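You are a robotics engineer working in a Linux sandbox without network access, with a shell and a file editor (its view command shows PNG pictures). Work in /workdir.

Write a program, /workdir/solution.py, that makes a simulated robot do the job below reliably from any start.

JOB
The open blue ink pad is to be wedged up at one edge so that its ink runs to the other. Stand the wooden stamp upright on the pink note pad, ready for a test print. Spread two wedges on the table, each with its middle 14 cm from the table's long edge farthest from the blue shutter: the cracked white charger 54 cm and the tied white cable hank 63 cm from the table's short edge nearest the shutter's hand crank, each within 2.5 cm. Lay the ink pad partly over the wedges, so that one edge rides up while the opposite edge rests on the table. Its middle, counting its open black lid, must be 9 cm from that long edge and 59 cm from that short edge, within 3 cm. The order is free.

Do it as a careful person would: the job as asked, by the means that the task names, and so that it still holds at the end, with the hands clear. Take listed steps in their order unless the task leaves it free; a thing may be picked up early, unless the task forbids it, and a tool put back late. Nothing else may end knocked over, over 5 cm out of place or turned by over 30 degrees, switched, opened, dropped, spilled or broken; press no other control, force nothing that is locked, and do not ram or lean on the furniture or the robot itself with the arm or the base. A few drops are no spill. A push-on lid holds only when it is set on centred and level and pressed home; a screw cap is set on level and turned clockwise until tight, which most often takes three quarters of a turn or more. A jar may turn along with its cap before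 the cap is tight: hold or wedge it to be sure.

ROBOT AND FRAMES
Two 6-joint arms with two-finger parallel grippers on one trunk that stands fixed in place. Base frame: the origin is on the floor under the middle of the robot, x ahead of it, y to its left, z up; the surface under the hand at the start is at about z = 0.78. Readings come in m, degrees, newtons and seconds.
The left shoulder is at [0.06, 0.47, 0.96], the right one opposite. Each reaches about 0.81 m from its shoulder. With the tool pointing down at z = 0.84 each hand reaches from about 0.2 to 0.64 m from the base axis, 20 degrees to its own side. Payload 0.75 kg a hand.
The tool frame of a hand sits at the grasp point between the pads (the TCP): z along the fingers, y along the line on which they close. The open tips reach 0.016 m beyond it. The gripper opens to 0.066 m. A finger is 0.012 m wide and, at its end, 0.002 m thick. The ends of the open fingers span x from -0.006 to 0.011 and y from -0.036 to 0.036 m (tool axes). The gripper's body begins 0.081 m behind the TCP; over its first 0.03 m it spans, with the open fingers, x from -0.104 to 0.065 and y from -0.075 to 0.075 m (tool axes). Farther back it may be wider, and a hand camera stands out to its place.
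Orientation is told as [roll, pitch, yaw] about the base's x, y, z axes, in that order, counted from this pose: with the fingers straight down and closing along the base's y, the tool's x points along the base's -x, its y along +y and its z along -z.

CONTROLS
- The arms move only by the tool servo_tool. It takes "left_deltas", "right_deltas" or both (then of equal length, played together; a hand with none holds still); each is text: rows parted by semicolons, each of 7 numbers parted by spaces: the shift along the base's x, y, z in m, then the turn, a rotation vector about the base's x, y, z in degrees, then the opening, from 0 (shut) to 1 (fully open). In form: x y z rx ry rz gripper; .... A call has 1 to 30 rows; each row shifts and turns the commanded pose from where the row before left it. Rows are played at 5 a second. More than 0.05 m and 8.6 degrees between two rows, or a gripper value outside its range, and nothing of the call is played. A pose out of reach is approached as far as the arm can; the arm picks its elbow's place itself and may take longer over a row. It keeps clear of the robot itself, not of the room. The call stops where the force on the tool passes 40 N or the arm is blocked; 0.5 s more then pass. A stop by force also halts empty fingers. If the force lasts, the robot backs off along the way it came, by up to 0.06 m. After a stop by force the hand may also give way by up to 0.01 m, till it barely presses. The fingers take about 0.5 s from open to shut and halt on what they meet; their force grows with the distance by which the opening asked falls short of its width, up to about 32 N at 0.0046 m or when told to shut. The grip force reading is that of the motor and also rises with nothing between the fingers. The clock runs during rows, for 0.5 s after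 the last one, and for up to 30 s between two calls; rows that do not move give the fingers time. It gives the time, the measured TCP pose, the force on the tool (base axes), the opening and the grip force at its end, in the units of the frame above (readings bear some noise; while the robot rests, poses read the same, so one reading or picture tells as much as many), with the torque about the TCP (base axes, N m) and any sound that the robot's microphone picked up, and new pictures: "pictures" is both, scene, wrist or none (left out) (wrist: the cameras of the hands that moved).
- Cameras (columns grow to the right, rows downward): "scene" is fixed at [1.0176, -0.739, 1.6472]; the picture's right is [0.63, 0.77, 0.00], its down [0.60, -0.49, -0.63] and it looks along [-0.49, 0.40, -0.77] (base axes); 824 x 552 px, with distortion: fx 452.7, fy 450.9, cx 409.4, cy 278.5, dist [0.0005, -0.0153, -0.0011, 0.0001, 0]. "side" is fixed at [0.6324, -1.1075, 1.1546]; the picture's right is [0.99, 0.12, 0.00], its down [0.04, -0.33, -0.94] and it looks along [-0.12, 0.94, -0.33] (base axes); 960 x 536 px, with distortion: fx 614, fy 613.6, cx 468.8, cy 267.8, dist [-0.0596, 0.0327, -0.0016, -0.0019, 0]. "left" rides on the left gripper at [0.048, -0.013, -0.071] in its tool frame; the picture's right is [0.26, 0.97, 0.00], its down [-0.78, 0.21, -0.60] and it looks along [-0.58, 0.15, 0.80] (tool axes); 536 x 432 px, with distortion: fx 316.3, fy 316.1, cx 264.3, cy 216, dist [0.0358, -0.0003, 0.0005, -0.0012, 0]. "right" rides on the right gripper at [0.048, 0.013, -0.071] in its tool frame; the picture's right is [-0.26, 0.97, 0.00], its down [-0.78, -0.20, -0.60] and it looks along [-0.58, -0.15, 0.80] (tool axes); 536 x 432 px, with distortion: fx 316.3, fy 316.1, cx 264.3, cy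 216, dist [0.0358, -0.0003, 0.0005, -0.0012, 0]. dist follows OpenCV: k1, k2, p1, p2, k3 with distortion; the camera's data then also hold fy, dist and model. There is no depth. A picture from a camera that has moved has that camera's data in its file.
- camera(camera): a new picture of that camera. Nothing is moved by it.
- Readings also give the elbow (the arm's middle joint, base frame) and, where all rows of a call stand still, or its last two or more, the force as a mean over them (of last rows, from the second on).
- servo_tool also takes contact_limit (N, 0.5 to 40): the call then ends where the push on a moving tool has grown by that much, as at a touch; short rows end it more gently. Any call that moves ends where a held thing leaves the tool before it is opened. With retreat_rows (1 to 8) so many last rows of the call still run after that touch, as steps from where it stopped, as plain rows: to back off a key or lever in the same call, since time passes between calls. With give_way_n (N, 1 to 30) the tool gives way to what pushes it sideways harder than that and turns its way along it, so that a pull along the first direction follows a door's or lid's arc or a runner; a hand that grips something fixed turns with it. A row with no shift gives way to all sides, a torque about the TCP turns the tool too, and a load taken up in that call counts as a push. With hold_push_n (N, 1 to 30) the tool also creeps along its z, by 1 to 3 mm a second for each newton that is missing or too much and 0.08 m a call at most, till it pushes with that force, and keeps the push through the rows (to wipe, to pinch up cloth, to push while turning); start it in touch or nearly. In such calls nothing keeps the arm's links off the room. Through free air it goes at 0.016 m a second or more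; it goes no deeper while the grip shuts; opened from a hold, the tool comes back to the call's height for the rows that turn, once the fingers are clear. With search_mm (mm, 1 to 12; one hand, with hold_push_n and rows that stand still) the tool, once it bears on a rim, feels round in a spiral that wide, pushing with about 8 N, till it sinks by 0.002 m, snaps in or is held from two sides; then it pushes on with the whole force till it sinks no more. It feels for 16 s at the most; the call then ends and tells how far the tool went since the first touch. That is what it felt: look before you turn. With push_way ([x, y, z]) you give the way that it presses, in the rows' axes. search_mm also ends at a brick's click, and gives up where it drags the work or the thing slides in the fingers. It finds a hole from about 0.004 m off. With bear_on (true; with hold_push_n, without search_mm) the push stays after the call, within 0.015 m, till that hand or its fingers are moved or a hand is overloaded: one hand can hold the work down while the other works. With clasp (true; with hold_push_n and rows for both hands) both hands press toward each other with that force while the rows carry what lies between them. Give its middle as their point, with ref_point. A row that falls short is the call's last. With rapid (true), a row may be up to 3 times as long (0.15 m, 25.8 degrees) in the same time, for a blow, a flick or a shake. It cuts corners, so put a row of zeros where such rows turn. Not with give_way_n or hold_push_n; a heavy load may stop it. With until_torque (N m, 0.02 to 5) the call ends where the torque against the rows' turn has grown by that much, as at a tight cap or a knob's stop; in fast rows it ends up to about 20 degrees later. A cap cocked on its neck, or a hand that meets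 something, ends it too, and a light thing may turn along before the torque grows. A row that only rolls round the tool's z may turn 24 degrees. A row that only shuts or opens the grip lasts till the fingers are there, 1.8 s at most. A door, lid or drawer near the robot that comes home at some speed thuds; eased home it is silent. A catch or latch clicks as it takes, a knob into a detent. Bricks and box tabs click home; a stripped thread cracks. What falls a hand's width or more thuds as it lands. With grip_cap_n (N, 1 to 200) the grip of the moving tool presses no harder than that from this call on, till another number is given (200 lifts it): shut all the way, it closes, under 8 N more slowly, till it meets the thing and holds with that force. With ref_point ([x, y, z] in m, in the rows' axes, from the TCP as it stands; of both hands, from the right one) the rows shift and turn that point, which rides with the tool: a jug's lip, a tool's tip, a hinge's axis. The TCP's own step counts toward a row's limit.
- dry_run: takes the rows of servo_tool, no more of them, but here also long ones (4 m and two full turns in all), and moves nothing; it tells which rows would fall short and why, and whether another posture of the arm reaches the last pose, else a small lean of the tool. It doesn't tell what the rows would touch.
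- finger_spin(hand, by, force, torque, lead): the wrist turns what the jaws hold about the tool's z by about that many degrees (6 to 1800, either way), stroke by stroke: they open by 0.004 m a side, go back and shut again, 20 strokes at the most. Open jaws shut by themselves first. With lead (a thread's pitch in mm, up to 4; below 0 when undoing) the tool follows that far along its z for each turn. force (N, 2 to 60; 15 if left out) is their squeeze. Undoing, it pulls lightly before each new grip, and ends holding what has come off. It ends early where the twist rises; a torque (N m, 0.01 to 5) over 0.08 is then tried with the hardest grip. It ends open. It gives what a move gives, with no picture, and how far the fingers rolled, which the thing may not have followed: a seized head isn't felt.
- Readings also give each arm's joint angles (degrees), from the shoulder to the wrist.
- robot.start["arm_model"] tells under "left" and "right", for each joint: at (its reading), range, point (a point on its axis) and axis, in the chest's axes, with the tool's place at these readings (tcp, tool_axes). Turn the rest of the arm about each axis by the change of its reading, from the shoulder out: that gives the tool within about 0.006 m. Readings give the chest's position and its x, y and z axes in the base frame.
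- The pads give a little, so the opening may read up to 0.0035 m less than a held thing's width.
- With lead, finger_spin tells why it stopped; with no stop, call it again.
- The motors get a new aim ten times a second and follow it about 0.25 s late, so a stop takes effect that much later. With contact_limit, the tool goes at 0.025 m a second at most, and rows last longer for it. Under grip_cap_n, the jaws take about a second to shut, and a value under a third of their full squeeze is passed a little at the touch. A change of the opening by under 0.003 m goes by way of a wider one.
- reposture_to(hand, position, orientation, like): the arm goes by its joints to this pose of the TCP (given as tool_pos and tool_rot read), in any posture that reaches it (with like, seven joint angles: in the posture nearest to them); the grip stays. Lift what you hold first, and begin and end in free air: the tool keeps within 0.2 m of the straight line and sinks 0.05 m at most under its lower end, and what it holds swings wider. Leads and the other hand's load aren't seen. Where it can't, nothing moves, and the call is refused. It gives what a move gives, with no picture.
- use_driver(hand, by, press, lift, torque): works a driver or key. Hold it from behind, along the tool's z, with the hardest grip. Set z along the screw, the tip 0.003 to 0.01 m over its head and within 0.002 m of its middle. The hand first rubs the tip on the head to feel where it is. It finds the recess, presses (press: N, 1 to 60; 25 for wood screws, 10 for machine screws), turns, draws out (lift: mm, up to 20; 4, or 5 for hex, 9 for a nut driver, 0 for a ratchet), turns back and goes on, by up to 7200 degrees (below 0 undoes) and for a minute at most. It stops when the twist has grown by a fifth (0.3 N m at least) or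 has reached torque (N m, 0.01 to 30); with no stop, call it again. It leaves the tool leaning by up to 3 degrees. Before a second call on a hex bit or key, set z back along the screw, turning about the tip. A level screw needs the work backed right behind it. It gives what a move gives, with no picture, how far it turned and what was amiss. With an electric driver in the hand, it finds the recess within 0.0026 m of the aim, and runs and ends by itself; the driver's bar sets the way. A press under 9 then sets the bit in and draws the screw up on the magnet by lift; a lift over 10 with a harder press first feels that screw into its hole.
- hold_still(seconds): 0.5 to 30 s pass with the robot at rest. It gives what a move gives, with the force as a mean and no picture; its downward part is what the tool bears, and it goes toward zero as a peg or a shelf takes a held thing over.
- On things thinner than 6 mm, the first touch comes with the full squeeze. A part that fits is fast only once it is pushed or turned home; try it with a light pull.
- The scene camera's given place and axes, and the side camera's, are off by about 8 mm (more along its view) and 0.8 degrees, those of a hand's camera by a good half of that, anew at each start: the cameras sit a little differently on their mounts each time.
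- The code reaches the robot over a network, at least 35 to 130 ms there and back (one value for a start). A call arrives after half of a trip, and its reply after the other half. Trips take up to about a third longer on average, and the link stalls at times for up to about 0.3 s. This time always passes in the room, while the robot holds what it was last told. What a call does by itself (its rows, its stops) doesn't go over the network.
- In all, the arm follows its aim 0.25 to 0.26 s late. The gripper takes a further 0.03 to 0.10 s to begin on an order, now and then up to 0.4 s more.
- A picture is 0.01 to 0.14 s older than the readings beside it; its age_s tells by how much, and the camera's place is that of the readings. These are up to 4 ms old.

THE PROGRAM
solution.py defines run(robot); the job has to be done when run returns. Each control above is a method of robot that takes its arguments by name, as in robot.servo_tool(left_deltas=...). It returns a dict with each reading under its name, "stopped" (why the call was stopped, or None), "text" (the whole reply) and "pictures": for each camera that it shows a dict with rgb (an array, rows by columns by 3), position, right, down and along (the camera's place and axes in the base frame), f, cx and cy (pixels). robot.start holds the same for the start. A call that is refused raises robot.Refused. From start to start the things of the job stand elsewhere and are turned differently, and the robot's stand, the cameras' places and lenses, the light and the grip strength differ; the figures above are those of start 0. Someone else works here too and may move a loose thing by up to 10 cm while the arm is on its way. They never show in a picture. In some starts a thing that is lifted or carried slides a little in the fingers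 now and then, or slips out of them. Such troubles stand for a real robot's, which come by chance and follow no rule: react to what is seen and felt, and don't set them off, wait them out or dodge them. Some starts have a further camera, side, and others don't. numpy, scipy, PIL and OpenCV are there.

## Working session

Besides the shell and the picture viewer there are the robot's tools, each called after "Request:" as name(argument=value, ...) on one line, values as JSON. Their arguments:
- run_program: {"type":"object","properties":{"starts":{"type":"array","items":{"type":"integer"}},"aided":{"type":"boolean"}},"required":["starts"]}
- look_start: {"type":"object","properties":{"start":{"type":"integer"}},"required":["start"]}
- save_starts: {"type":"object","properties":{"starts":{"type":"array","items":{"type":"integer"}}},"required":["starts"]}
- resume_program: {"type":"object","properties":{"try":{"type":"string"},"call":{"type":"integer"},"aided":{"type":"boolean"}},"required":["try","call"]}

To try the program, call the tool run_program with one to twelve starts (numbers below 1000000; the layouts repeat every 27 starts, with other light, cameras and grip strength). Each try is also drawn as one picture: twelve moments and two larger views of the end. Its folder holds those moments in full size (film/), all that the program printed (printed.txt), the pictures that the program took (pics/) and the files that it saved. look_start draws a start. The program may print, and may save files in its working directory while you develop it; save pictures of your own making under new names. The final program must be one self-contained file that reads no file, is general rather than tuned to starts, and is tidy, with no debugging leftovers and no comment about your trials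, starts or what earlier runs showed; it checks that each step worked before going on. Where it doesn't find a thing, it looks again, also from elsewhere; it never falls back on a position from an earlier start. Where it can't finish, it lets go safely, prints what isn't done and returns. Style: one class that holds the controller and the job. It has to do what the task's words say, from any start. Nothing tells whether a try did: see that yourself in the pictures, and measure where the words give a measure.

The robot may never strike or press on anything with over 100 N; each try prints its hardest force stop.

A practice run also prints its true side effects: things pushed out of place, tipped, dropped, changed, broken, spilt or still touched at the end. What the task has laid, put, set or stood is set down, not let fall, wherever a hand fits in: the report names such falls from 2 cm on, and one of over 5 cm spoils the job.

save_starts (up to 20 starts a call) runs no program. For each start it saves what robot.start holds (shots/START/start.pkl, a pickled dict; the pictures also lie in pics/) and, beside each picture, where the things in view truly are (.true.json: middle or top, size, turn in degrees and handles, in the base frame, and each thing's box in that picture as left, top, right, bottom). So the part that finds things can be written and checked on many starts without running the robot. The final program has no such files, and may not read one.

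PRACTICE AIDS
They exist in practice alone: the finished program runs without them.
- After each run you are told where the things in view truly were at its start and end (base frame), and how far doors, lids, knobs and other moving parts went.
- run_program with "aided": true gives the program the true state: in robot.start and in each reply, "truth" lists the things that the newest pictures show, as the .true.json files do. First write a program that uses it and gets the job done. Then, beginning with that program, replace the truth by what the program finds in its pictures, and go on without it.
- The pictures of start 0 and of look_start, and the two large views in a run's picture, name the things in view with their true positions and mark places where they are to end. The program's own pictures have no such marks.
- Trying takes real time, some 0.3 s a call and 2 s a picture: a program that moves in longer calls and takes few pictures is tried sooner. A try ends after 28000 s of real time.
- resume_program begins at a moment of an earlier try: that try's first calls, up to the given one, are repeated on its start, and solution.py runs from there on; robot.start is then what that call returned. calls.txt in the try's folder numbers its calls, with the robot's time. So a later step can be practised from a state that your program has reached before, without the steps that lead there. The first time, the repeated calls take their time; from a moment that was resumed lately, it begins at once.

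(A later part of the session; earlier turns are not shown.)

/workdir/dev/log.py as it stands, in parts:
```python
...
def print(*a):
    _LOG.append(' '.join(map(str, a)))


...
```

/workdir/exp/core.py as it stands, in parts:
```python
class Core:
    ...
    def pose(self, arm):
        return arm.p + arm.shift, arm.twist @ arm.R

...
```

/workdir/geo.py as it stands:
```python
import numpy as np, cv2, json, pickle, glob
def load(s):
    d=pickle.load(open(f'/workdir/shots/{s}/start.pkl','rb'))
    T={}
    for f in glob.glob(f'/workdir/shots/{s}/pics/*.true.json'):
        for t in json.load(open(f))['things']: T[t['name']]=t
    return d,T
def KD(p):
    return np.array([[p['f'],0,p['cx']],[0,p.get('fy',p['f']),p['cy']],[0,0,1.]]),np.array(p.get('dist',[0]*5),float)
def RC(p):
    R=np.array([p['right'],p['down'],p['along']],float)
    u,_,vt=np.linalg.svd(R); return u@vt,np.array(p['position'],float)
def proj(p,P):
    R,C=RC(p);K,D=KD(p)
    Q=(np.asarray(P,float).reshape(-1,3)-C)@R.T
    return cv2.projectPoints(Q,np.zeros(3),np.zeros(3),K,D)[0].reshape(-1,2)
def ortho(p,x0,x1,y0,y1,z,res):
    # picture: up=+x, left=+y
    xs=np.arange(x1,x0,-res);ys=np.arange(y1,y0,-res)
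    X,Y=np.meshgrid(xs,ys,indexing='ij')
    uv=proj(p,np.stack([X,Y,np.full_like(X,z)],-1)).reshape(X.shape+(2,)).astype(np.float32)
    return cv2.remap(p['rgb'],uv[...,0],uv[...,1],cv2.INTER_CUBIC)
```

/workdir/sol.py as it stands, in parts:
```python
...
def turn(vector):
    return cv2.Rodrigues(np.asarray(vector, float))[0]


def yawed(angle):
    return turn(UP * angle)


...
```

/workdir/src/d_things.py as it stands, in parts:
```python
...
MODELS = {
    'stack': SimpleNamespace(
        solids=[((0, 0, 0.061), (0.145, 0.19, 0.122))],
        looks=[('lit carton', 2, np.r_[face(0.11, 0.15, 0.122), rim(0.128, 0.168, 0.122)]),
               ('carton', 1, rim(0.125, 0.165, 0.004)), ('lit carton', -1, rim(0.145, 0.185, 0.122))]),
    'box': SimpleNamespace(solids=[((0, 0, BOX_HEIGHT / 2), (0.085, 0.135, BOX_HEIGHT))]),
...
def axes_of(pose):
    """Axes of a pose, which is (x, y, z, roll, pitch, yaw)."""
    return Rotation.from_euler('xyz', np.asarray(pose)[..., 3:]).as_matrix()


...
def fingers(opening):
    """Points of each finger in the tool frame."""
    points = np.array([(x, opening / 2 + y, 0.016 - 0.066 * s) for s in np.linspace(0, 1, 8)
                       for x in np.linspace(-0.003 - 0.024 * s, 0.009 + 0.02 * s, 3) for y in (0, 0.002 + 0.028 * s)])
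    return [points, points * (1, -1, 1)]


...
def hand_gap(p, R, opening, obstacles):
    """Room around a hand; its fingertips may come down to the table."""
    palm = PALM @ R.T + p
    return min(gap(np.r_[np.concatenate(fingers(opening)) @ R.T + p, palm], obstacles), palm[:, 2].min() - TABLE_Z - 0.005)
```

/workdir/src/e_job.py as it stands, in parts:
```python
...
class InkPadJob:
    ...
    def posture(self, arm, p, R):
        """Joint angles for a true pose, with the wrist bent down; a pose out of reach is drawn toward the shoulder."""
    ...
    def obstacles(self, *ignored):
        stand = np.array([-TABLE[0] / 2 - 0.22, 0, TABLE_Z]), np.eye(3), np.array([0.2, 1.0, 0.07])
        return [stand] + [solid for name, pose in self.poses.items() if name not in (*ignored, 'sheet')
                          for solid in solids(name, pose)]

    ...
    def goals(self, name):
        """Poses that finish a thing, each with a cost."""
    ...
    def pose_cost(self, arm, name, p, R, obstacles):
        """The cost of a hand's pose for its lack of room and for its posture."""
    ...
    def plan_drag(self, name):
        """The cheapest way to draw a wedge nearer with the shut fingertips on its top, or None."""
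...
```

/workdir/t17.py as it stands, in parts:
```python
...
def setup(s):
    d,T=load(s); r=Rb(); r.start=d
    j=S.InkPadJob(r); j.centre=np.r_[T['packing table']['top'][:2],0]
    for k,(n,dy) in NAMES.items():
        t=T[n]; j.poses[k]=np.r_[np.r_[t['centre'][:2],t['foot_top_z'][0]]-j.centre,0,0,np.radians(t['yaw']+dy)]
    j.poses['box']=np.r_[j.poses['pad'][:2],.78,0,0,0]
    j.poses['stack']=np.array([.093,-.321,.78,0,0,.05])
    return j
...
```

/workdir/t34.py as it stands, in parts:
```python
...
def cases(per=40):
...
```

```bash
cd /workdir && cat > t35.py <<'EOF'
import numpy as np,sol as S,t34,sys,time
from t17 import setup
np.set_printoptions(precision=3,suppress=True,linewidth=200)
C=t34.cases()
for s,name,far in ((5,'charger',.757),(20,'charger',.753),(23,'hank',.760),(9,'hank',.767)):
    c=min((c for c in C if c[:2]==(s,name)),key=lambda c:abs(c[3]-far))
    j=setup(s); j.poses[name]=pose=c[2]
    for k in ('charger','hank','stamp'):
        if k!=name: j.poses[k]=j.goals(k)[0][1]
    t=time.time(); P=j.plan_drag(name); print(s,name,far,pose[:2],P and [np.degrees(j.posture(P.arm,*w)).round() for w in P.way],time.time()-t)
    for arm in j.arms:
        away = pose[:3] + j.centre - arm.points[1]
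        if np.linalg.norm(away[:2])>.78: continue
        heading = np.arctan2(away[1], away[0]); tips=np.concatenate(S.fingers(0))
        m,h=S.MODELS[name].top
        hold=pose[:3]+S.axes_of(pose)@(m+np.sign(-away@S.axes_of(pose))*h)
        for lean in np.linspace(.725,.95,4):
          for pl,le in ((hold,lean),(hold+S.yawed(heading)@(-.06,0,0),lean-.2)):
            R = S.yawed(heading) @ S.turn((0, -le, 0)) @ S.TOOL_DOWN
            p = pl - R @ tips[(tips @ R[2]).argmin()]
            print('   ',arm.name,'%.0f'%np.degrees(le),'stretch %.3f'%np.linalg.norm(p+j.centre-.2*R[:,2]-arm.points[1]),np.degrees(j.posture(arm,p,R)).round(),round(S.hand_gap(p,R,.066,j.obstacles(name)),3),round(j.pose_cost(arm,name,p,R,j.obstacles(name)),1))
EOF
python3 t35.py
```

```text
5 charger 0.757 [-0.022 -0.044] None 10.519522428512573
    left 42 stretch 0.608 [38. 66. 31.  0. 40. -0.] 0.043 inf
    left 30 stretch 0.585 [38. 60. 41.  0. 49. -0.] 0.063 0.0
    left 46 stretch 0.596 [38. 66. 32.  0. 34. -0.] 0.036 inf
    left 34 stretch 0.571 [38. 56. 50.  0. 39. -0.] 0.056 0.0
    left 50 stretch 0.585 [38. 65. 42.  0. 24. -0.] 0.028 inf
    left 39 stretch 0.557 [38. 54. 57.  0. 30. -0.] 0.048 0.0
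    left 54 stretch 0.574 [38. 63. 48.  0. 15. -0.] 0.02 inf
    left 43 stretch 0.544 [38. 52. 63.  0. 22. -0.] 0.041 0.1
    right 42 stretch 0.621 [38. 66. 31.  1. 40. -1.] 0.043 inf
    right 30 stretch 0.598 [38. 66. 31.  1. 54. -1.] 0.043 inf
    right 46 stretch 0.608 [38. 66. 31.  1. 35. -2.] 0.036 inf
    right 34 stretch 0.583 [38. 60. 42.  1. 43. -1.] 0.039 0.0
    right 50 stretch 0.597 [38. 66. 31.  1. 29. -2.] 0.028 inf
    right 39 stretch 0.570 [38. 57. 51.  1. 33. -2.] 0.036 0.0
    right 54 stretch 0.587 [38. 66. 40.  2. 19. -3.] 0.02 inf
    right 43 stretch 0.557 [38. 55. 58.  2. 25. -2.] 0.033 0.3
20 charger 0.753 [ 0.082 -0.093] [array([30., 62., 47., -1., 21.,  1.]), array([33., 53., 59., -3., 30.,  5.])] 2.6980416774749756
    right 42 stretch 0.592 [30. 65. 36. -0. 37.  0.] 0.013 inf
    right 30 stretch 0.569 [30. 55. 51. -0. 43.  0.] 0.011 0.4
    right 46 stretch 0.579 [30. 62. 45. -0. 27.  0.] 0.011 0.4
    right 34 stretch 0.554 [30. 52. 59. -0. 35.  0.] 0.011 0.4
    right 50 stretch 0.568 [30. 60. 52. -0. 19.  0.] 0.011 0.5
    right 39 stretch 0.540 [30. 50. 65. -0. 26.  0.] 0.012 0.3
    right 54 stretch 0.558 [30. 58. 57. -0. 10.  0.] 0.012 inf
    right 43 stretch 0.527 [30. 49. 70. -0. 18.  0.] 0.011 0.5
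23 hank 0.76 [ 0.082 -0.057] None 13.87226390838623
    left 42 stretch 0.604 [39. 66. 31. -1. 39.  2.] 0.033 inf
    left 30 stretch 0.581 [40. 60. 44. -1. 46.  2.] 0.053 0.0
    left 46 stretch 0.592 [39. 66. 35. -2. 31.  2.] 0.026 inf
    left 34 stretch 0.567 [40. 56. 53. -1. 37.  2.] 0.046 0.0
    left 50 stretch 0.581 [40. 64. 44. -2. 22.  3.] 0.018 inf
    left 39 stretch 0.553 [40. 54. 59. -2. 28.  2.] 0.038 0.0
    left 54 stretch 0.571 [40. 63. 50. -4. 13.  5.] 0.01 inf
    left 43 stretch 0.540 [40. 52. 65. -3. 20.  3.] 0.031 0.1
    right 42 stretch 0.606 [40. 66. 31. -2. 39.  3.] 0.033 inf
    right 30 stretch 0.582 [40. 60. 43. -2. 47.  3.] 0.046 0.0
    right 46 stretch 0.594 [40. 66. 34. -3. 32.  4.] 0.026 inf
    right 34 stretch 0.568 [40. 57. 52. -2. 37.  4.] 0.046 0.0
    right 50 stretch 0.583 [40. 65. 43. -5. 22.  6.] 0.018 inf
    right 39 stretch 0.554 [40. 54. 59. -3. 29.  5.] 0.038 0.0
    right 54 stretch 0.573 [40. 63. 49. -8. 13.  9.] 0.01 inf
    right 43 stretch 0.542 [40. 52. 64. -5. 20.  6.] 0.031 0.1
9 hank 0.767 [-0.013 -0.049] None 11.191662311553955
    left 42 stretch 0.606 [39. 66. 31. -2. 39.  2.] 0.033 inf
    left 30 stretch 0.582 [39. 60. 43. -1. 47.  2.] 0.044 0.0
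    left 46 stretch 0.593 [39. 66. 34. -2. 32.  3.] 0.026 inf
    left 34 stretch 0.568 [39. 57. 52. -1. 37.  2.] 0.037 0.0
    left 50 stretch 0.582 [39. 65. 43. -3. 22.  4.] 0.018 inf
    left 39 stretch 0.554 [39. 54. 59. -2. 28.  3.] 0.031 0.0
    left 54 stretch 0.572 [39. 63. 49. -6. 13.  6.] 0.01 inf
    left 43 stretch 0.541 [39. 52. 64. -3. 20.  4.] 0.025 0.1
    right 42 stretch 0.611 [40. 66. 30. -2. 39.  3.] 0.033 inf
    right 30 stretch 0.588 [40. 62. 39. -1. 49.  3.] 0.053 0.0
    right 46 stretch 0.599 [40. 66. 30. -3. 34.  3.] 0.026 inf
    right 34 stretch 0.573 [40. 58. 49. -2. 39.  3.] 0.046 0.0
    right 50 stretch 0.588 [40. 66. 39. -4. 24.  5.] 0.018 inf
    right 39 stretch 0.560 [40. 56. 56. -3. 30.  4.] 0.038 0.0
    right 54 stretch 0.578 [40. 65. 46. -6. 15.  7.] 0.01 inf
    right 43 stretch 0.547 [40. 54. 62. -4. 21.  5.] 0.031 0.1
```

```bash
cd /workdir && ls && wc -l src/* solution.py && cat build.sh && cat src/a_head.py src/b_geom.py
```

```text
__pycache__
build.sh
crops.py
dev
exp
geo.py
kin.py
land.py
loc.py
mont.py
pics
recs.py
rest.py
runs
shots
sol.py
solution.py
src
src_old
src_v24
start0
summ.py
t1.py
t10.py
t11.py
t12.py
t13.py
t14.py
t15.py
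t16.py
t17.py
t18.py
t19.py
t2.py
t20.py
t21.py
t22.py
t23.py
t24.py
t25.py
t26.py
t27.py
t28.py
t29.py
t3.py
t30.py
t31.py
t32.py
t33.py
t34.py
t35.py
t4.py
t5.py
t6.py
t7.py
t8.py
t9.py
v
vis.py
    49 src/a_head.py
   124 src/b_geom.py
   223 src/c_table.py
   244 src/d_things.py
   684 src/e_job.py
  1324 solution.py
  2648 total
#!/bin/bash
cd /workdir
cat src/a_head.py src/b_geom.py src/c_table.py src/d_things.py src/e_job.py > solution.py
cp solution.py sol.py
[ -n "$1" ] && cat "$@" >> solution.py
python3 -m py_compile solution.py
from collections import Counter
from itertools import product
from types import SimpleNamespace

import cv2
import numpy as np
from scipy.ndimage import map_coordinates
from scipy.optimize import least_squares, minimize
from scipy.spatial.transform import Rotation

TABLE_Z = 0.78
TABLE = np.array([0.76, 1.22])
MAP_STEP = 0.002
UP = np.array([0.0, 0.0, 1.0])
TOOL_DOWN = np.diag([-1.0, 1.0, -1.0])
FULL_OPENING = 0.066
TIP = np.array([0.003, 0.0, 0.016])
JOINTS = [0, 1, 3, 4, 5, 6]

# How far friction holds each joint back and how far the weight bends the shoulder, at a reach of half a metre.
FRICTION_LAG = np.radians([0.15, 1.15, 0.35, 0.12, 0.25, 0.18])
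SHOULDER_SAG = np.radians(1.75)

REACH = 0.597
HAND_LENGTH = 0.2
DRAG = 0.06
BOX_HEIGHT = 0.061
NOTES_HEIGHT = 0.01
FOUND = 0.4
UNSEEN = 0.6

# Where the middles belong, in the table's frame: its origin is under the table's middle, its axes are the base's.
CORNER = TABLE / 2 * (-1, 1)
TARGETS = {'charger': CORNER + (0.14, -0.54), 'hank': CORNER + (0.14, -0.63), 'pad': CORNER + (0.09, -0.59)}

# The wedges differ in height, so the tilted pad meets them at different spans from its foot. Turning the whole
# arrangement a little lets both lie near their targets.
SPANS = {'charger': 0.088, 'hank': 0.043}
PAD_TILT = np.radians(16.5)
PAD_YAW = 0.1
SUPPORTS = {'pad': ('charger', 'hank'), 'stamp': ('notes',), 'charger': (), 'hank': ()}


# Ways in which a thing may rest, as (z, roll, pitch).
FLAT = (TABLE_Z, 0, 0)
LYING = (TABLE_Z + 0.016, np.pi / 2, 0)
ON_BOX = (TABLE_Z + BOX_HEIGHT, 0, 0)
WEDGED = (TABLE_Z + 0.055 * np.sin(PAD_TILT), 0, -PAD_TILT)
LEANING = [(TABLE_Z + 0.032, 0.46, 0), (TABLE_Z + 0.032, -0.46, 0), (TABLE_Z + 0.022, 0, 0.41), (TABLE_Z + 0.03, 0, -0.58)]

# ---------------------------------------------------------------- geometry

def first(pair):
    return pair[0]


def turn(vector):
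    return cv2.Rodrigues(np.asarray(vector, float))[0]


def yawed(angle):
    return turn(UP * angle)


def turn_between(a, b):
    """Rotation vector that takes orientation a to orientation b."""
    return Rotation.from_matrix(b @ a.T).as_rotvec()


def grid(low, high, step, z):
    x, y = np.meshgrid(np.arange(low[0], high[0], step), np.arange(low[1], high[1], step), indexing='ij')
    return np.stack([x, y, np.full_like(x, z)], -1)


def tool_pose(arm, q):
    """TCP position, tool axes and Jacobian for the joint angles q."""
    R, t, axes, points = np.eye(3), np.zeros(3), [], []
    for axis, point, angle in zip(arm.axes, arm.points, q - arm.q0):
        axes.append(R @ axis)
        points.append(R @ point + t)
        joint = turn(axis * angle)
        t, R = t + R @ (point - joint @ point), R @ joint
    p = R @ arm.p0 + t
    return p, R @ arm.R0, np.c_[np.cross(axes, p - np.array(points)), axes].T


def aim_for(arm, q):
    """The pose to ask for, so that the arm comes to rest at the joint angles q despite its weight and friction."""
    p, R, _ = tool_pose(arm, q)
    lead = arm.lag.copy()
    lead[1] = (lead[1] - SHOULDER_SAG) * np.linalg.norm((p - 0.1 * R[:, 2] - arm.points[1])[:2]) / 0.5
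    return tool_pose(arm, q + lead)[:2]


def joint_angles(arm, p, R, q):
    """Joint angles near q that put the tool at the pose, or as near to it as they get."""
    for _ in range(40):
        at, axes, jacobian = tool_pose(arm, q)
        miss = np.r_[p - at, turn_between(axes, R)]
        if abs(miss).max() < 1e-5:
            break
        step = jacobian.T @ np.linalg.solve(jacobian @ jacobian.T + 1e-4 * np.eye(6), miss)
        q = q + step * min(1.0, 0.4 / abs(step).max())
        q[2] = max(q[2], 0.4)
    return q


def error_kernel(arm, postures, others):
    """Covariance between the errors of the read tool pose in two lists of postures."""
    def causes(q):
        _, R, jacobian = tool_pose(arm, q)
        return np.c_[jacobian * (0.01, 0.01, 0.01, 0.03, 0.03, 0.03), 0.012 * np.eye(6, 3),
                     np.kron(np.diag([0.008, 0.03]), R)]

    shared = np.concatenate([causes(q) for q in postures]) @ np.concatenate([causes(q) for q in others]).T
    apart = (np.array(postures)[:, None] - np.array(others)) / (0.6, 0.6, 0.8, 1.0, 1.0, 1.5)
    return shared + np.kron(np.exp(-0.5 * (apart ** 2).sum(2)), np.diag(np.repeat([0.002, 0.008], 3) ** 2))


# ---------------------------------------------------------------- cameras

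def make_view(picture):
    u, _, vt = np.linalg.svd(np.array([picture['right'], picture['down'], picture['along']], float).T)
    rgb = np.asarray(picture['rgb'])[..., :3].astype(np.float32)
    return SimpleNamespace(R=u @ vt, C=np.array(picture['position'], float), rgb=rgb, memo={},
                           f=np.array([picture['f'], picture.get('fy', picture['f'])], float),
                           c=np.array([picture['cx'], picture['cy']], float),
                           dist=np.array(picture.get('dist', np.zeros(5)), float))


def moved(view, R, C):
    return SimpleNamespace(**{**vars(view), 'R': R, 'C': C})


def project(view, points):
    local = (np.asarray(points, float) - view.C) @ view.R
    depth = np.maximum(local[..., 2], 1e-3)
    x, y = np.clip(local[..., 0] / depth, -1.6, 1.6), np.clip(local[..., 1] / depth, -1.6, 1.6)
    k1, k2, p1, p2, k3 = view.dist
    r2 = x * x + y * y
    k = 1 + r2 * (k1 + r2 * (k2 + r2 * k3))
    bent = np.stack([x * k + 2 * p1 * x * y + p2 * (r2 + 2 * x * x), y * k + p1 * (r2 + 2 * y * y) + 2 * p2 * x * y], -1)
    return bent * view.f + view.c


def rays(view, pixels):
    matrix = np.array([[view.f[0], 0, view.c[0]], [0, view.f[1], view.c[1]], [0, 0, 1]])
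    flat = cv2.undistortPoints(np.asarray(pixels, float).reshape(-1, 1, 2), matrix, view.dist).reshape(-1, 2)
    return np.c_[flat, np.ones(len(flat))] @ view.R.T


def on_plane(view, pixels, z):
    along = rays(view, pixels)
    return view.C + along * ((z - view.C[2]) / along[:, 2])[:, None]


def inside(view, pixels, margin=2):
    return ((pixels >= margin) & (pixels < np.array(view.rgb.shape[1::-1]) - 1 - margin)).all(-1)


def sample(image, pixels):
    """Values of the image at a two-dimensional array of pixels."""
    pixels = np.asarray(pixels, np.float32)
    return cv2.remap(image, pixels[..., 0], pixels[..., 1], cv2.INTER_LINEAR, borderMode=cv2.BORDER_REPLICATE)


def tones(view, blur=0.6):
    """Log brightness, redness (over green) and yellowness (green over blue) of each pixel."""
    if blur not in view.memo:
        r, g, b = np.moveaxis(np.log(cv2.GaussianBlur(view.rgb, (0, 0), blur) + 6), 2, 0)
        view.memo[blur] = np.dstack([(r + g + b) / 3, r - g, g - b])
    return view.memo[blur]
```

```bash
cd /workdir && sed -n 1,420p src/e_job.py
```

```text
# ---------------------------------------------------------------- the controller and the job

class InkPadJob:
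    """Spreads the wedges, stands the stamp on the notes and lays the ink pad over the wedges.

    Poses are true poses in the table's frame. The hands find theirs from the table's grain.
    """

    def __init__(self, robot):
        self.robot = robot
        self.centre = np.zeros(3)
        self.scene = self.map = None
        self.poses = {}
        self.tries = Counter()
        self.pad_strayed = False
        self.arms = [self.make_arm(name) for name in ('left', 'right')]
        self.read(robot.start)

    # ------------------------------------------------------------ arms

    def make_arm(self, name):
        model, chest = self.robot.start['arm_model'][name], np.array(self.robot.start['chest position'])
        axes = np.array(model['axis'])[JOINTS]
        return SimpleNamespace(
            name=name, axes=axes / np.linalg.norm(axes, axis=1, keepdims=True), q0=np.radians(model['at'])[JOINTS],
            points=np.array(model['point'])[JOINTS] + chest, limits=np.radians(model['range'])[JOINTS],
            p0=np.array(model['tcp']) + chest, R0=Rotation.from_matrix(np.array(model['tool_axes']).T).as_matrix(),
            lag=np.zeros(6), aim=None, order=FULL_OPENING, mount=None, postures=[], errors=[], weights=None, load=None)

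    def read(self, reply):
        for arm in self.arms:
            arm.p = np.array(reply[f'{arm.name}_tool_pos'])
            arm.R = Rotation.from_euler('xyz', reply[f'{arm.name}_tool_rot'], degrees=True).as_matrix() @ TOOL_DOWN
            arm.q = joint_angles(arm, arm.p, arm.R, np.radians(reply[f'{arm.name}_joint angles'])[JOINTS])
            arm.opening = reply[f'{arm.name}_opening']

    def error(self, arm, q):
        """The shift and the turn that take the read tool pose to the true one."""
        error = error_kernel(arm, [q], arm.postures) @ arm.weights if arm.postures else np.zeros(6)
        return error[:3] - self.centre, turn(error[3:])

    def learn_error(self, arm, p, R):
        arm.postures.append(arm.q)
        arm.errors.append(np.r_[p + self.centre - arm.p, turn_between(arm.R, R)])
        noise = np.diag(np.tile(np.repeat([0.001, 0.004], 3), len(arm.errors)) ** 2)
        arm.weights = np.linalg.solve(error_kernel(arm, arm.postures, arm.postures) + noise, np.concatenate(arm.errors))

    def hand(self, arm, q=None):
        """The true pose of the hand, now or in a posture."""
        p, R = (arm.p, arm.R) if q is None else tool_pose(arm, q)[:2]
        shift, twist = self.error(arm, arm.q if q is None else q)
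        return p + shift, twist @ R

    def posture(self, arm, p, R):
        """Joint angles for a true pose, with the wrist bent down; a pose out of reach is drawn toward the shoulder."""
        wrist = p + self.centre - HAND_LENGTH * R[:, 2] - arm.points[1]
        heading = -np.arctan2(wrist[1], wrist[0])
        q = np.array([heading, 0.3, 1.4, 0.0, 1.2, heading + np.arctan2(-R[0, 1], R[1, 1])])
        for _ in range(2):
            shift, twist = self.error(arm, q)
            at, axes = p - shift, twist.T @ R
            wrist = at - HAND_LENGTH * axes[:, 2] - arm.points[1]
            excess = max(0.0, 1 - np.sqrt(REACH ** 2 - wrist[2] ** 2) / np.linalg.norm(wrist[:2]))
            q = joint_angles(arm, at - excess * wrist * (1, 1, 0), axes, q)
            if np.sin(q[4]) < 0:
                q[3:] = q[3] + np.pi, -q[4], q[5] + np.pi
        return np.clip((q + np.pi) % (2 * np.pi) - np.pi, arm.limits[:, 0] + 0.07, arm.limits[:, 1] - 0.07)

    def play(self, arm, rows, **options):
        for start in range(0, len(rows), 30):
            text = ';'.join(' '.join(f'{value:.5f}' for value in (*row, arm.order / FULL_OPENING))
                            for row in rows[start:start + 30])
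            reply = self.robot.servo_tool(**{f'{arm.name}_deltas': text}, **options)
            self.read(reply)
            if reply['stopped']:
                arm.lag = FRICTION_LAG * (0, 1, 0, 0, 0, 0)
                raise RuntimeError(f'the {arm.name} arm stopped: {reply["stopped"]}')
        return reply

    def rows_to(self, arm, q):
        """Rows that take the arm's aim on to that for a posture."""
        before, arm.aim = arm.aim, aim_for(arm, q)
        row = np.r_[arm.aim[0] - before[0], np.degrees(turn_between(before[1], arm.aim[1]))]
        parts = int(max(np.linalg.norm(row[:3]) / 0.045, np.linalg.norm(row[3:]) / 8)) + 1
        return [row / parts] * parts

    def move(self, arm, *poses, step=0.025):
        """Go through the poses in straight lines."""
        q, arm.aim, rows = arm.q, aim_for(arm, arm.q), []
        for pose in poses:
            q_from, q_to = q, self.posture(arm, *pose)
            p_from, p_to = tool_pose(arm, q_from)[0], tool_pose(arm, q_to)[0]
            count = int(max(np.linalg.norm(p_to - p_from), 0.22 * abs(q_to - q_from).max()) / step) + 1
            for share in np.arange(1, count + 1) / count:
                between = q_from + share * (q_to - q_from)
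                ahead = joint_angles(arm, p_from + share * (p_to - p_from), tool_pose(arm, between)[1], between)
                arm.lag = np.clip(arm.lag + 15 * (ahead - q), -FRICTION_LAG, FRICTION_LAG)
                q, rows = ahead, rows + self.rows_to(arm, ahead)
        self.play(arm, rows + [np.zeros(6)])
        if arm.q[4] < 0 or np.linalg.norm(arm.p - tool_pose(arm, q)[0]) > 0.06:
            raise RuntimeError(f'the {arm.name} arm has not followed')

    def settle(self, arm, p, R):
        """Correct what is left of a move's error, in free air."""
        for _ in range(2):
            at, axes = self.hand(arm)
            if np.linalg.norm((at - p) * (1, 1, 0.5)) > 0.002 or np.linalg.norm(turn_between(axes, R)) > 0.02:
                self.move(arm, (p, R))

    def descend(self, arm, p, R, within):
        """Go slowly down to a pose, and follow up where friction keeps the hand above it."""
        for _ in range(3):
            self.move(arm, (p, R), step=0.004)
            if self.hand(arm)[0][2] - p[2] < within:
                break

    def touch_down(self, arm, p, R):
        """Descend to a pose just beyond a touch, and take the push off again."""
        self.descend(arm, p, R, 0.0065)
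        arm.lag = np.zeros(6)
        self.play(arm, self.rows_to(arm, arm.q) + [np.zeros(6)])

    def unwind(self, arm):
        """Lift a hand whose wrist has flipped over, and turn the wrist back."""
        self.play(arm, [np.r_[0.02 * UP, 0, 0, 0]] * int(max(1, (TABLE_Z + 0.3 - arm.p[2]) / 0.02)))
        q = self.posture(arm, self.hand(arm)[0], TOOL_DOWN)
        p, R, _ = tool_pose(arm, q)
        angles = Rotation.from_matrix(R @ TOOL_DOWN).as_euler('xyz', degrees=True)
        self.read(self.robot.reposture_to(hand=arm.name, position=p.tolist(), orientation=angles.tolist(),
                                          like=np.insert(np.degrees(q), 2, 0).tolist()))
        arm.lag = np.zeros(6)

    def grip(self, arm, opening):
        if opening != arm.order:
            arm.order = opening
            self.play(arm, [np.zeros(6)] * 3)

    def obstacles(self, *ignored):
        stand = np.array([-TABLE[0] / 2 - 0.22, 0, TABLE_Z]), np.eye(3), np.array([0.2, 1.0, 0.07])
        return [stand] + [solid for name, pose in self.poses.items() if name not in (*ignored, 'sheet')
                          for solid in solids(name, pose)]

    def route_gap(self, arm, postures, obstacles):
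        """The least room around the hand and its load on the way through the postures."""
        least = 1.0
        for q_from, q_to in zip(postures, postures[1:]):
            p_from, p_to = self.hand(arm, q_from)[0], self.hand(arm, q_to)[0]
            twist = self.error(arm, (q_from + q_to) / 2)[1]
            count = int(max(np.linalg.norm(p_to - p_from), 0.1 * abs(q_to - q_from).max()) / 0.015) + 2
            for share in np.linspace(0, 1, count):
                p, R = p_from + share * (p_to - p_from), twist @ tool_pose(arm, q_from + share * (q_to - q_from))[1]
                least = min(least, hand_gap(p, R, max(arm.order, arm.opening), obstacles))
                if arm.load:
                    points = arm.load.points @ R.T + p
                    least = min(least, gap(points, obstacles), points[:, 2].min() - TABLE_Z)
        return least

    def route(self, arm, p, R):
        """Waypoints of the lowest clear way from the hand's pose to another."""
        at, axes = self.hand(arm)
        obstacles = self.obstacles(arm.load.name) if arm.load else self.obstacles()
        margin = 0.012 if arm.load else 0.02
        aside = np.cross(UP, p - at) / (np.linalg.norm((p - at)[:2]) + 0.02)
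        options = []
        for rise in (0.0, 0.008, 0.016, 0.028, 0.045, 0.07, 0.1, 0.14):
            a, b = (np.r_[end[:2], max(at[2], p[2]) + rise] for end in (at, p))
            q_a, q_b = self.posture(arm, a, axes), self.posture(arm, b, R)
            for detour in (0.0, 0.05, -0.05, 0.1, -0.1) if arm.load else (0.0,):
                via = [((a + b) / 2 + detour * aside, self.hand(arm, (q_a + q_b) / 2)[1])] if detour else []
                room = self.route_gap(arm, [q_a, *(self.posture(arm, *pose) for pose in via), q_b], obstacles)
                options.append((room, [(a, axes), *via, (b, R), (p, R)]))
                if room >= margin:
                    return options[-1][1]
        return max(options, key=first)[1]

    def travel(self, arm, p, R):
        self.move(arm, *self.route(arm, p, R))

    def park(self, arm):
        p = arm.points[1] * (1, 0.7, 1) + (0.17, 0, 0.06) - self.centre
        if np.linalg.norm(self.hand(arm)[0] - p) > 0.03:
            self.travel(arm, p, yawed(np.arctan2(-0.3 * arm.points[1][1], 0.3)) @ TOOL_DOWN)
        self.grip(arm, FULL_OPENING)

    def clear_away(self):
        for arm in self.arms:
            self.park(arm)
        return True

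    # ------------------------------------------------------------ seeing

    def scene_view(self):
        view = make_view(self.robot.camera(camera='scene')['pictures']['scene'])
        return moved(view, self.scene.R, self.scene.C) if self.scene else view

    def map_table(self):
        for _ in range(4):
            found = find_table(self.scene_view())
            if found:
                self.scene, self.centre = found
                self.map = top_view(self.scene, GROUND)
                return
        raise RuntimeError('the table was not found')

    def hand_view(self, arm):
        """A picture from the hand, at its true pose and with the fingers and their load blanked."""
        view = make_view(self.play(arm, [np.zeros(6)], pictures='wrist')['pictures'][arm.name])
        mount = moved(view, arm.R.T @ view.R, (view.C - arm.p) @ arm.R)
        if not arm.mount and arm.order == FULL_OPENING:
            arm.mount = find_mount(mount, arm.opening)
            if arm.mount:
                arm.postures, arm.errors = [], []
        mount = arm.mount or mount
        p, R = self.hand(arm)
        view = moved(view, R @ mount.R, p + R @ mount.C)
        found = locate(view, self.map, p, (0.02, 0.006) if arm.postures else (0.05, 0.012))
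        if found:
            R = found.R @ mount.R.T
            self.learn_error(arm, found.C - R @ mount.C, R)
            p, R = self.hand(arm)
            view = moved(view, R @ mount.R, p + R @ mount.C)
        hiders = fingers(arm.opening) + ([arm.load.points] if arm.load else [])
        return blanked(view, [points @ R.T + p for points in hiders])

    def view_from_above(self, arm, place):
        """Go where the hand's camera has a good view of the place, and take it."""
        for other in self.arms:
            if other is not arm:
                self.park(other)
        away = place[:2] + self.centre[:2] - arm.points[1][:2]
        axes = yawed(np.arctan2(away[1], away[0]))
        self.grip(arm, FULL_OPENING)
        for back, height in ((0.045, 0.13), (0.07, 0.17), (0.02, 0.2)):
            known = len(arm.postures)
            offset = -max(back, np.linalg.norm(away) - 0.53), -0.018 * np.sign(arm.points[1][1]), height
            self.travel(arm, place[:3] + axes @ offset, axes @ TOOL_DOWN)
            view = self.hand_view(arm)
            if arm.mount and len(arm.postures) != known:
                break
        return view

    def look_at(self, arm, name):
        """Update a thing's pose from above, aiming anew while it shows elsewhere; tells whether it was there."""
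        for _ in range(3):
            aim = landmark(name, self.poses[name])
            if not self.inspect(self.view_from_above(arm, aim), name):
                return False
            if np.linalg.norm(landmark(name, self.poses[name]) - aim) < 0.03:
                break
        return True

    def rests(self, name):
        """The ways in which a thing may rest, as (z, roll, pitch)."""
        return {'pad': [ON_BOX, FLAT, WEDGED, *LEANING], 'stamp': [FLAT, LYING]}.get(name, [FLAT])

    def on_notes(self, pose, within=0.038):
        notes = self.poses.get('notes')
        return notes is not None and abs((pose[:3] - notes[:3]) @ axes_of(notes))[:2].max() < within

    def rest_stamp(self, view, pose):
        """The stamp's pose, raised where its block or its knob rests on the notes."""
        foot, knob = (NOTES_HEIGHT * self.on_notes(pose[:3] + axes_of(pose) @ (0, 0, z), 0.04) for z in (0.01, 0.062))
        raised = pose + (0, 0, foot, (foot - knob) / 0.052, 0, 0)
        return refine(view, 'stamp', raised, (0.006, 0.006, 0, 0, 0, 0.1))[1] if foot or knob else pose

    def spot(self, view, name, hiders, near=None, rests=None, trust=0.0):
        """A thing's pose in a view, or None. It is sought near a pose or all over the table.

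        Where its known pose is borne out or hidden, that is tried too and favoured by trust.
        """
        view = blanked(view, [body for other in hiders if other in self.poses and other not in (name, 'notes')
                              and (name, other) != ('pad', 'box') for body in bodies(other, self.poses[other])])
        low, high = (-TABLE / 2, TABLE / 2) if near is None else (near[:2] - 0.14, near[:2] + 0.14)
        fit, pose = max((search(view, name, low, high, rest) for rest in rests or self.rests(name)), key=first)
        if fit > 0 and name == 'pad' and not rests:
            pose = rest_pad(view, pose)
        if fit > 0 and name == 'stamp':
            pose = self.rest_stamp(view, pose)
        options = [(FOUND, None)]
        if fit > 0 and likeness(view, name, pose[None])[0] > FOUND:
            options.append((likeness(view, name, pose[None], hidden=UNSEEN)[0], pose))
        if name in self.poses:
            fit, pose = refine(view, name, self.poses[name], hidden=UNSEEN, pull=0.003)
            options.append((fit + trust, pose))
        pose = max(options, key=first)[1]
        return read_print(view, pose) if name == 'charger' and pose is not None else pose

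    def note(self, name, pose):
        if pose is None:
            self.poses.pop(name, None)
            return
        self.poses[name] = pose
        if name == 'pad' and pose[2] > TABLE_Z + 0.75 * BOX_HEIGHT and not self.pad_strayed:
            self.poses['box'] = np.r_[pose[:2], TABLE_Z, 0, 0, pose[5]]

    def inspect(self, view, name, trust=0.0):
        """Update a thing's pose from a hand's view, or forget it; tells whether it was there."""
        known = self.poses[name]
        self.note(name, self.spot(view, name, self.poses, known, [known[2:5]] if trust else None, trust))
        return name in self.poses

    def survey(self):
        """Check all poses with the scene camera, and have the hands look for what has moved or doesn't show."""
        self.clear_away()
        view, fresh, hiders, doubts = self.scene_view(), not self.poses, ['box'], {}
        for name in ('stack', 'pad', 'sheet', 'notes', 'stamp', 'charger', 'hank'):
            known, movable = self.poses.get(name), name not in ('stack', 'sheet')
            if known is None or movable:
                rests = [ON_BOX] if fresh and name == 'pad' else self.rests(name)
                pose = self.spot(view, name, hiders, rests=rests, trust=0.1)
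                if not movable or (fresh and pose is not None):
                    self.note(name, pose)
                elif known is None or pose is None:
                    doubts[name] = [hint for hint in (known, pose) if hint is not None]
                elif self.shift(name, known, pose) > 0.012:
                    doubts[name] = [known, pose] if self.shift(name, known, pose) > 0.05 else [pose, known]
            hiders.append(name)
        for name, hints in doubts.items():
            self.seek(name, hints)

    def shift(self, name, a, b):
        """How far the place where a thing is gripped lies apart in two of its poses."""
        point = getattr(MODELS[name], 'grip', (0, 0, 0))
        return np.linalg.norm(a[:3] + axes_of(a) @ point - b[:3] - axes_of(b) @ point)

    def nearest_arm(self, place):
        return min(self.arms, key=lambda arm: np.linalg.norm(place[:2] + self.centre[:2] - arm.points[1][:2]))

    def seek(self, name, hints):
        """Look for a thing with the hands' cameras: at the hinted poses, then all over the near side of the table."""
        for hint in hints:
            self.poses[name] = hint
            if self.look_at(self.nearest_arm(hint), name):
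                return
        for y, x in product((-0.4, -0.2, 0.0, 0.2, 0.4), (-0.28, -0.1)):
            place = np.array([x, y, TABLE_Z + 0.1])
            arm = self.nearest_arm(place)
            self.note(name, self.spot(self.view_from_above(arm, place), name, self.poses))
            if name in self.poses and self.look_at(arm, name):
                return

    # ------------------------------------------------------------ where things belong

    def pad_lead(self, wedge, pose, yaw=PAD_YAW):
        """How far ahead of its target the pad's middle must lie, at this yaw, to bear on a wedge at a pose."""
        crest = MODELS[wedge].crest @ axes_of(pose).T + pose[:3]
        ahead = (crest[:, :2] - TARGETS['pad']) @ (np.cos(yaw), np.sin(yaw))
        return ahead.min() - SPANS[wedge] + 0.055 * np.cos(PAD_TILT) - 0.008 * np.sin(PAD_TILT)

    def pad_goal(self):
        """The pad's pose with its foot on the table and its underside on both wedges as they lie."""
        options = []
        for yaw in PAD_YAW + np.linspace(-0.2, 0.2, 41):
            leads = [self.pad_lead(wedge, self.poses[wedge], yaw) for wedge in SPANS]
            options.append((np.ptp(leads) + 0.01 * abs(yaw - PAD_YAW), (yaw, np.mean(leads))))
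        yaw, lead = min(options, key=first)[1]
        offset = yawed(yaw) @ (lead + 0.008 * np.sin(PAD_TILT), 0.004, 0.055 * np.sin(PAD_TILT))
        return np.r_[np.r_[TARGETS['pad'], TABLE_Z] + offset, 0, -PAD_TILT, yaw]

    def is_done(self, name):
        if any(needed not in self.poses for needed in (name, *SUPPORTS[name])):
            return False
        pose, slack = self.poses[name], 0.002 * self.tries[name]
        if name == 'stamp':
            return pose[3] < 1 and self.on_notes(pose, within=0.014)
        miss = np.linalg.norm((pose[:3] + axes_of(pose) @ (0, 0, 0.008))[:2] - TARGETS[name])
        if name != 'pad':
            return miss < 0.019 and (abs(self.pad_lead(name, pose)) < 0.004 + slack or self.is_done('pad'))
        goal = self.pad_goal()
        offset, axes = (pose - goal)[:3] @ yawed(goal[5]), yawed(goal[5]).T @ axes_of(pose)
        square = abs(offset[0]) < 0.007 + slack and abs(axes[1, 0]) < 0.2
        tilted = -0.45 < axes[0, 2] < -0.17 and abs(axes[1, 2]) < 0.06 + 10 * slack
        footed = bodies(name, pose)[0][:, 2].min() < TABLE_Z + 0.005
        return miss < 0.022 and square and tilted and footed and not self.pad_strayed

    def goals(self, name):
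        """Poses that finish a thing, each with a cost."""
        if name == 'stamp':
            angles = np.arange(16) * np.pi / 8
            return [(0.3 * np.sin(2 * angle) ** 2, self.poses['notes'] + (0, 0, NOTES_HEIGHT, 0, 0, angle)) for angle in angles]
        if name == 'pad':
            goal = self.pad_goal()
            return [(0.0, goal), (1.0, np.r_[goal[:4], -goal[4], goal[5] + np.pi])]
        charger, goals = name == 'charger', []
        for square, skew in product(np.arange(0, 6, np.pi / 2 if charger else np.pi), (0, 0.2, -0.2, 0.4, -0.4)):
            pose = np.r_[TARGETS[name], TABLE_Z, 0, 0, PAD_YAW + square + skew]
            ahead = -self.pad_lead(name, pose)
            inward = max(0.0, np.sin(square + skew) if charger else -8 * skew)
            if abs(ahead) < 0.013:
                pose[:3] += yawed(PAD_YAW) @ (ahead, 0, 0)
                goals.append((4 * skew ** 2 + (ahead / 0.025) ** 2 + 0.3 * inward, pose))
        return goals

    def rest_stops(self, name):
        """Poses in which a thing can wait where both hands reach it."""
        zone = [(np.r_[TARGETS['pad'] + (0.02, 0), TABLE_Z], np.eye(3), np.array([0.1, 0.1, 0.1]))]
        stops, rest = [], LYING if self.poses[name][3] > 1 else FLAT
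        for place in grid((-0.31, -0.35), (-0.08, 0.4), 0.05, TABLE_Z).reshape(-1, 3):
            far = [np.linalg.norm(place[:2] + self.centre[:2] - arm.points[1][:2]) for arm in self.arms]
            for yaw in (0.0, np.pi) if name == 'pad' else np.arange(8) * np.pi / 4:
                pose = np.r_[place[:2], rest, yaw]
                points = np.concatenate(bodies(name, pose))
                if np.linalg.norm(place[:2] - self.poses[name][:2]) > 0.04 and gap(points, self.obstacles(name)) > 0.025:
                    if name in ('charger', 'hank') or gap(points, zone) > 0:
                        stops.append((10 * (np.linalg.norm(place[:2] - TARGETS['pad']) if name == 'pad' else max(far)), pose))
        return sorted(stops, key=first)[:80]

    # ------------------------------------------------------------ planning a grasp

    def grasps(self, name):
        """Costs, places and axes of the hand around a thing, and the skews by which shutting it turns the thing."""
        model, pose = MODELS[name], self.poses[name]
        axes, grasps = axes_of(pose), []
        if name == 'pad':
            for (cost, point, heading), flip in product(model.lid_walls, (0, np.pi)):
                R = axes @ yawed(heading + flip) @ TOOL_DOWN
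                grasps.append((cost, pose[:3] + axes @ point - R @ TIP, R, 0.0))
            return grasps
```

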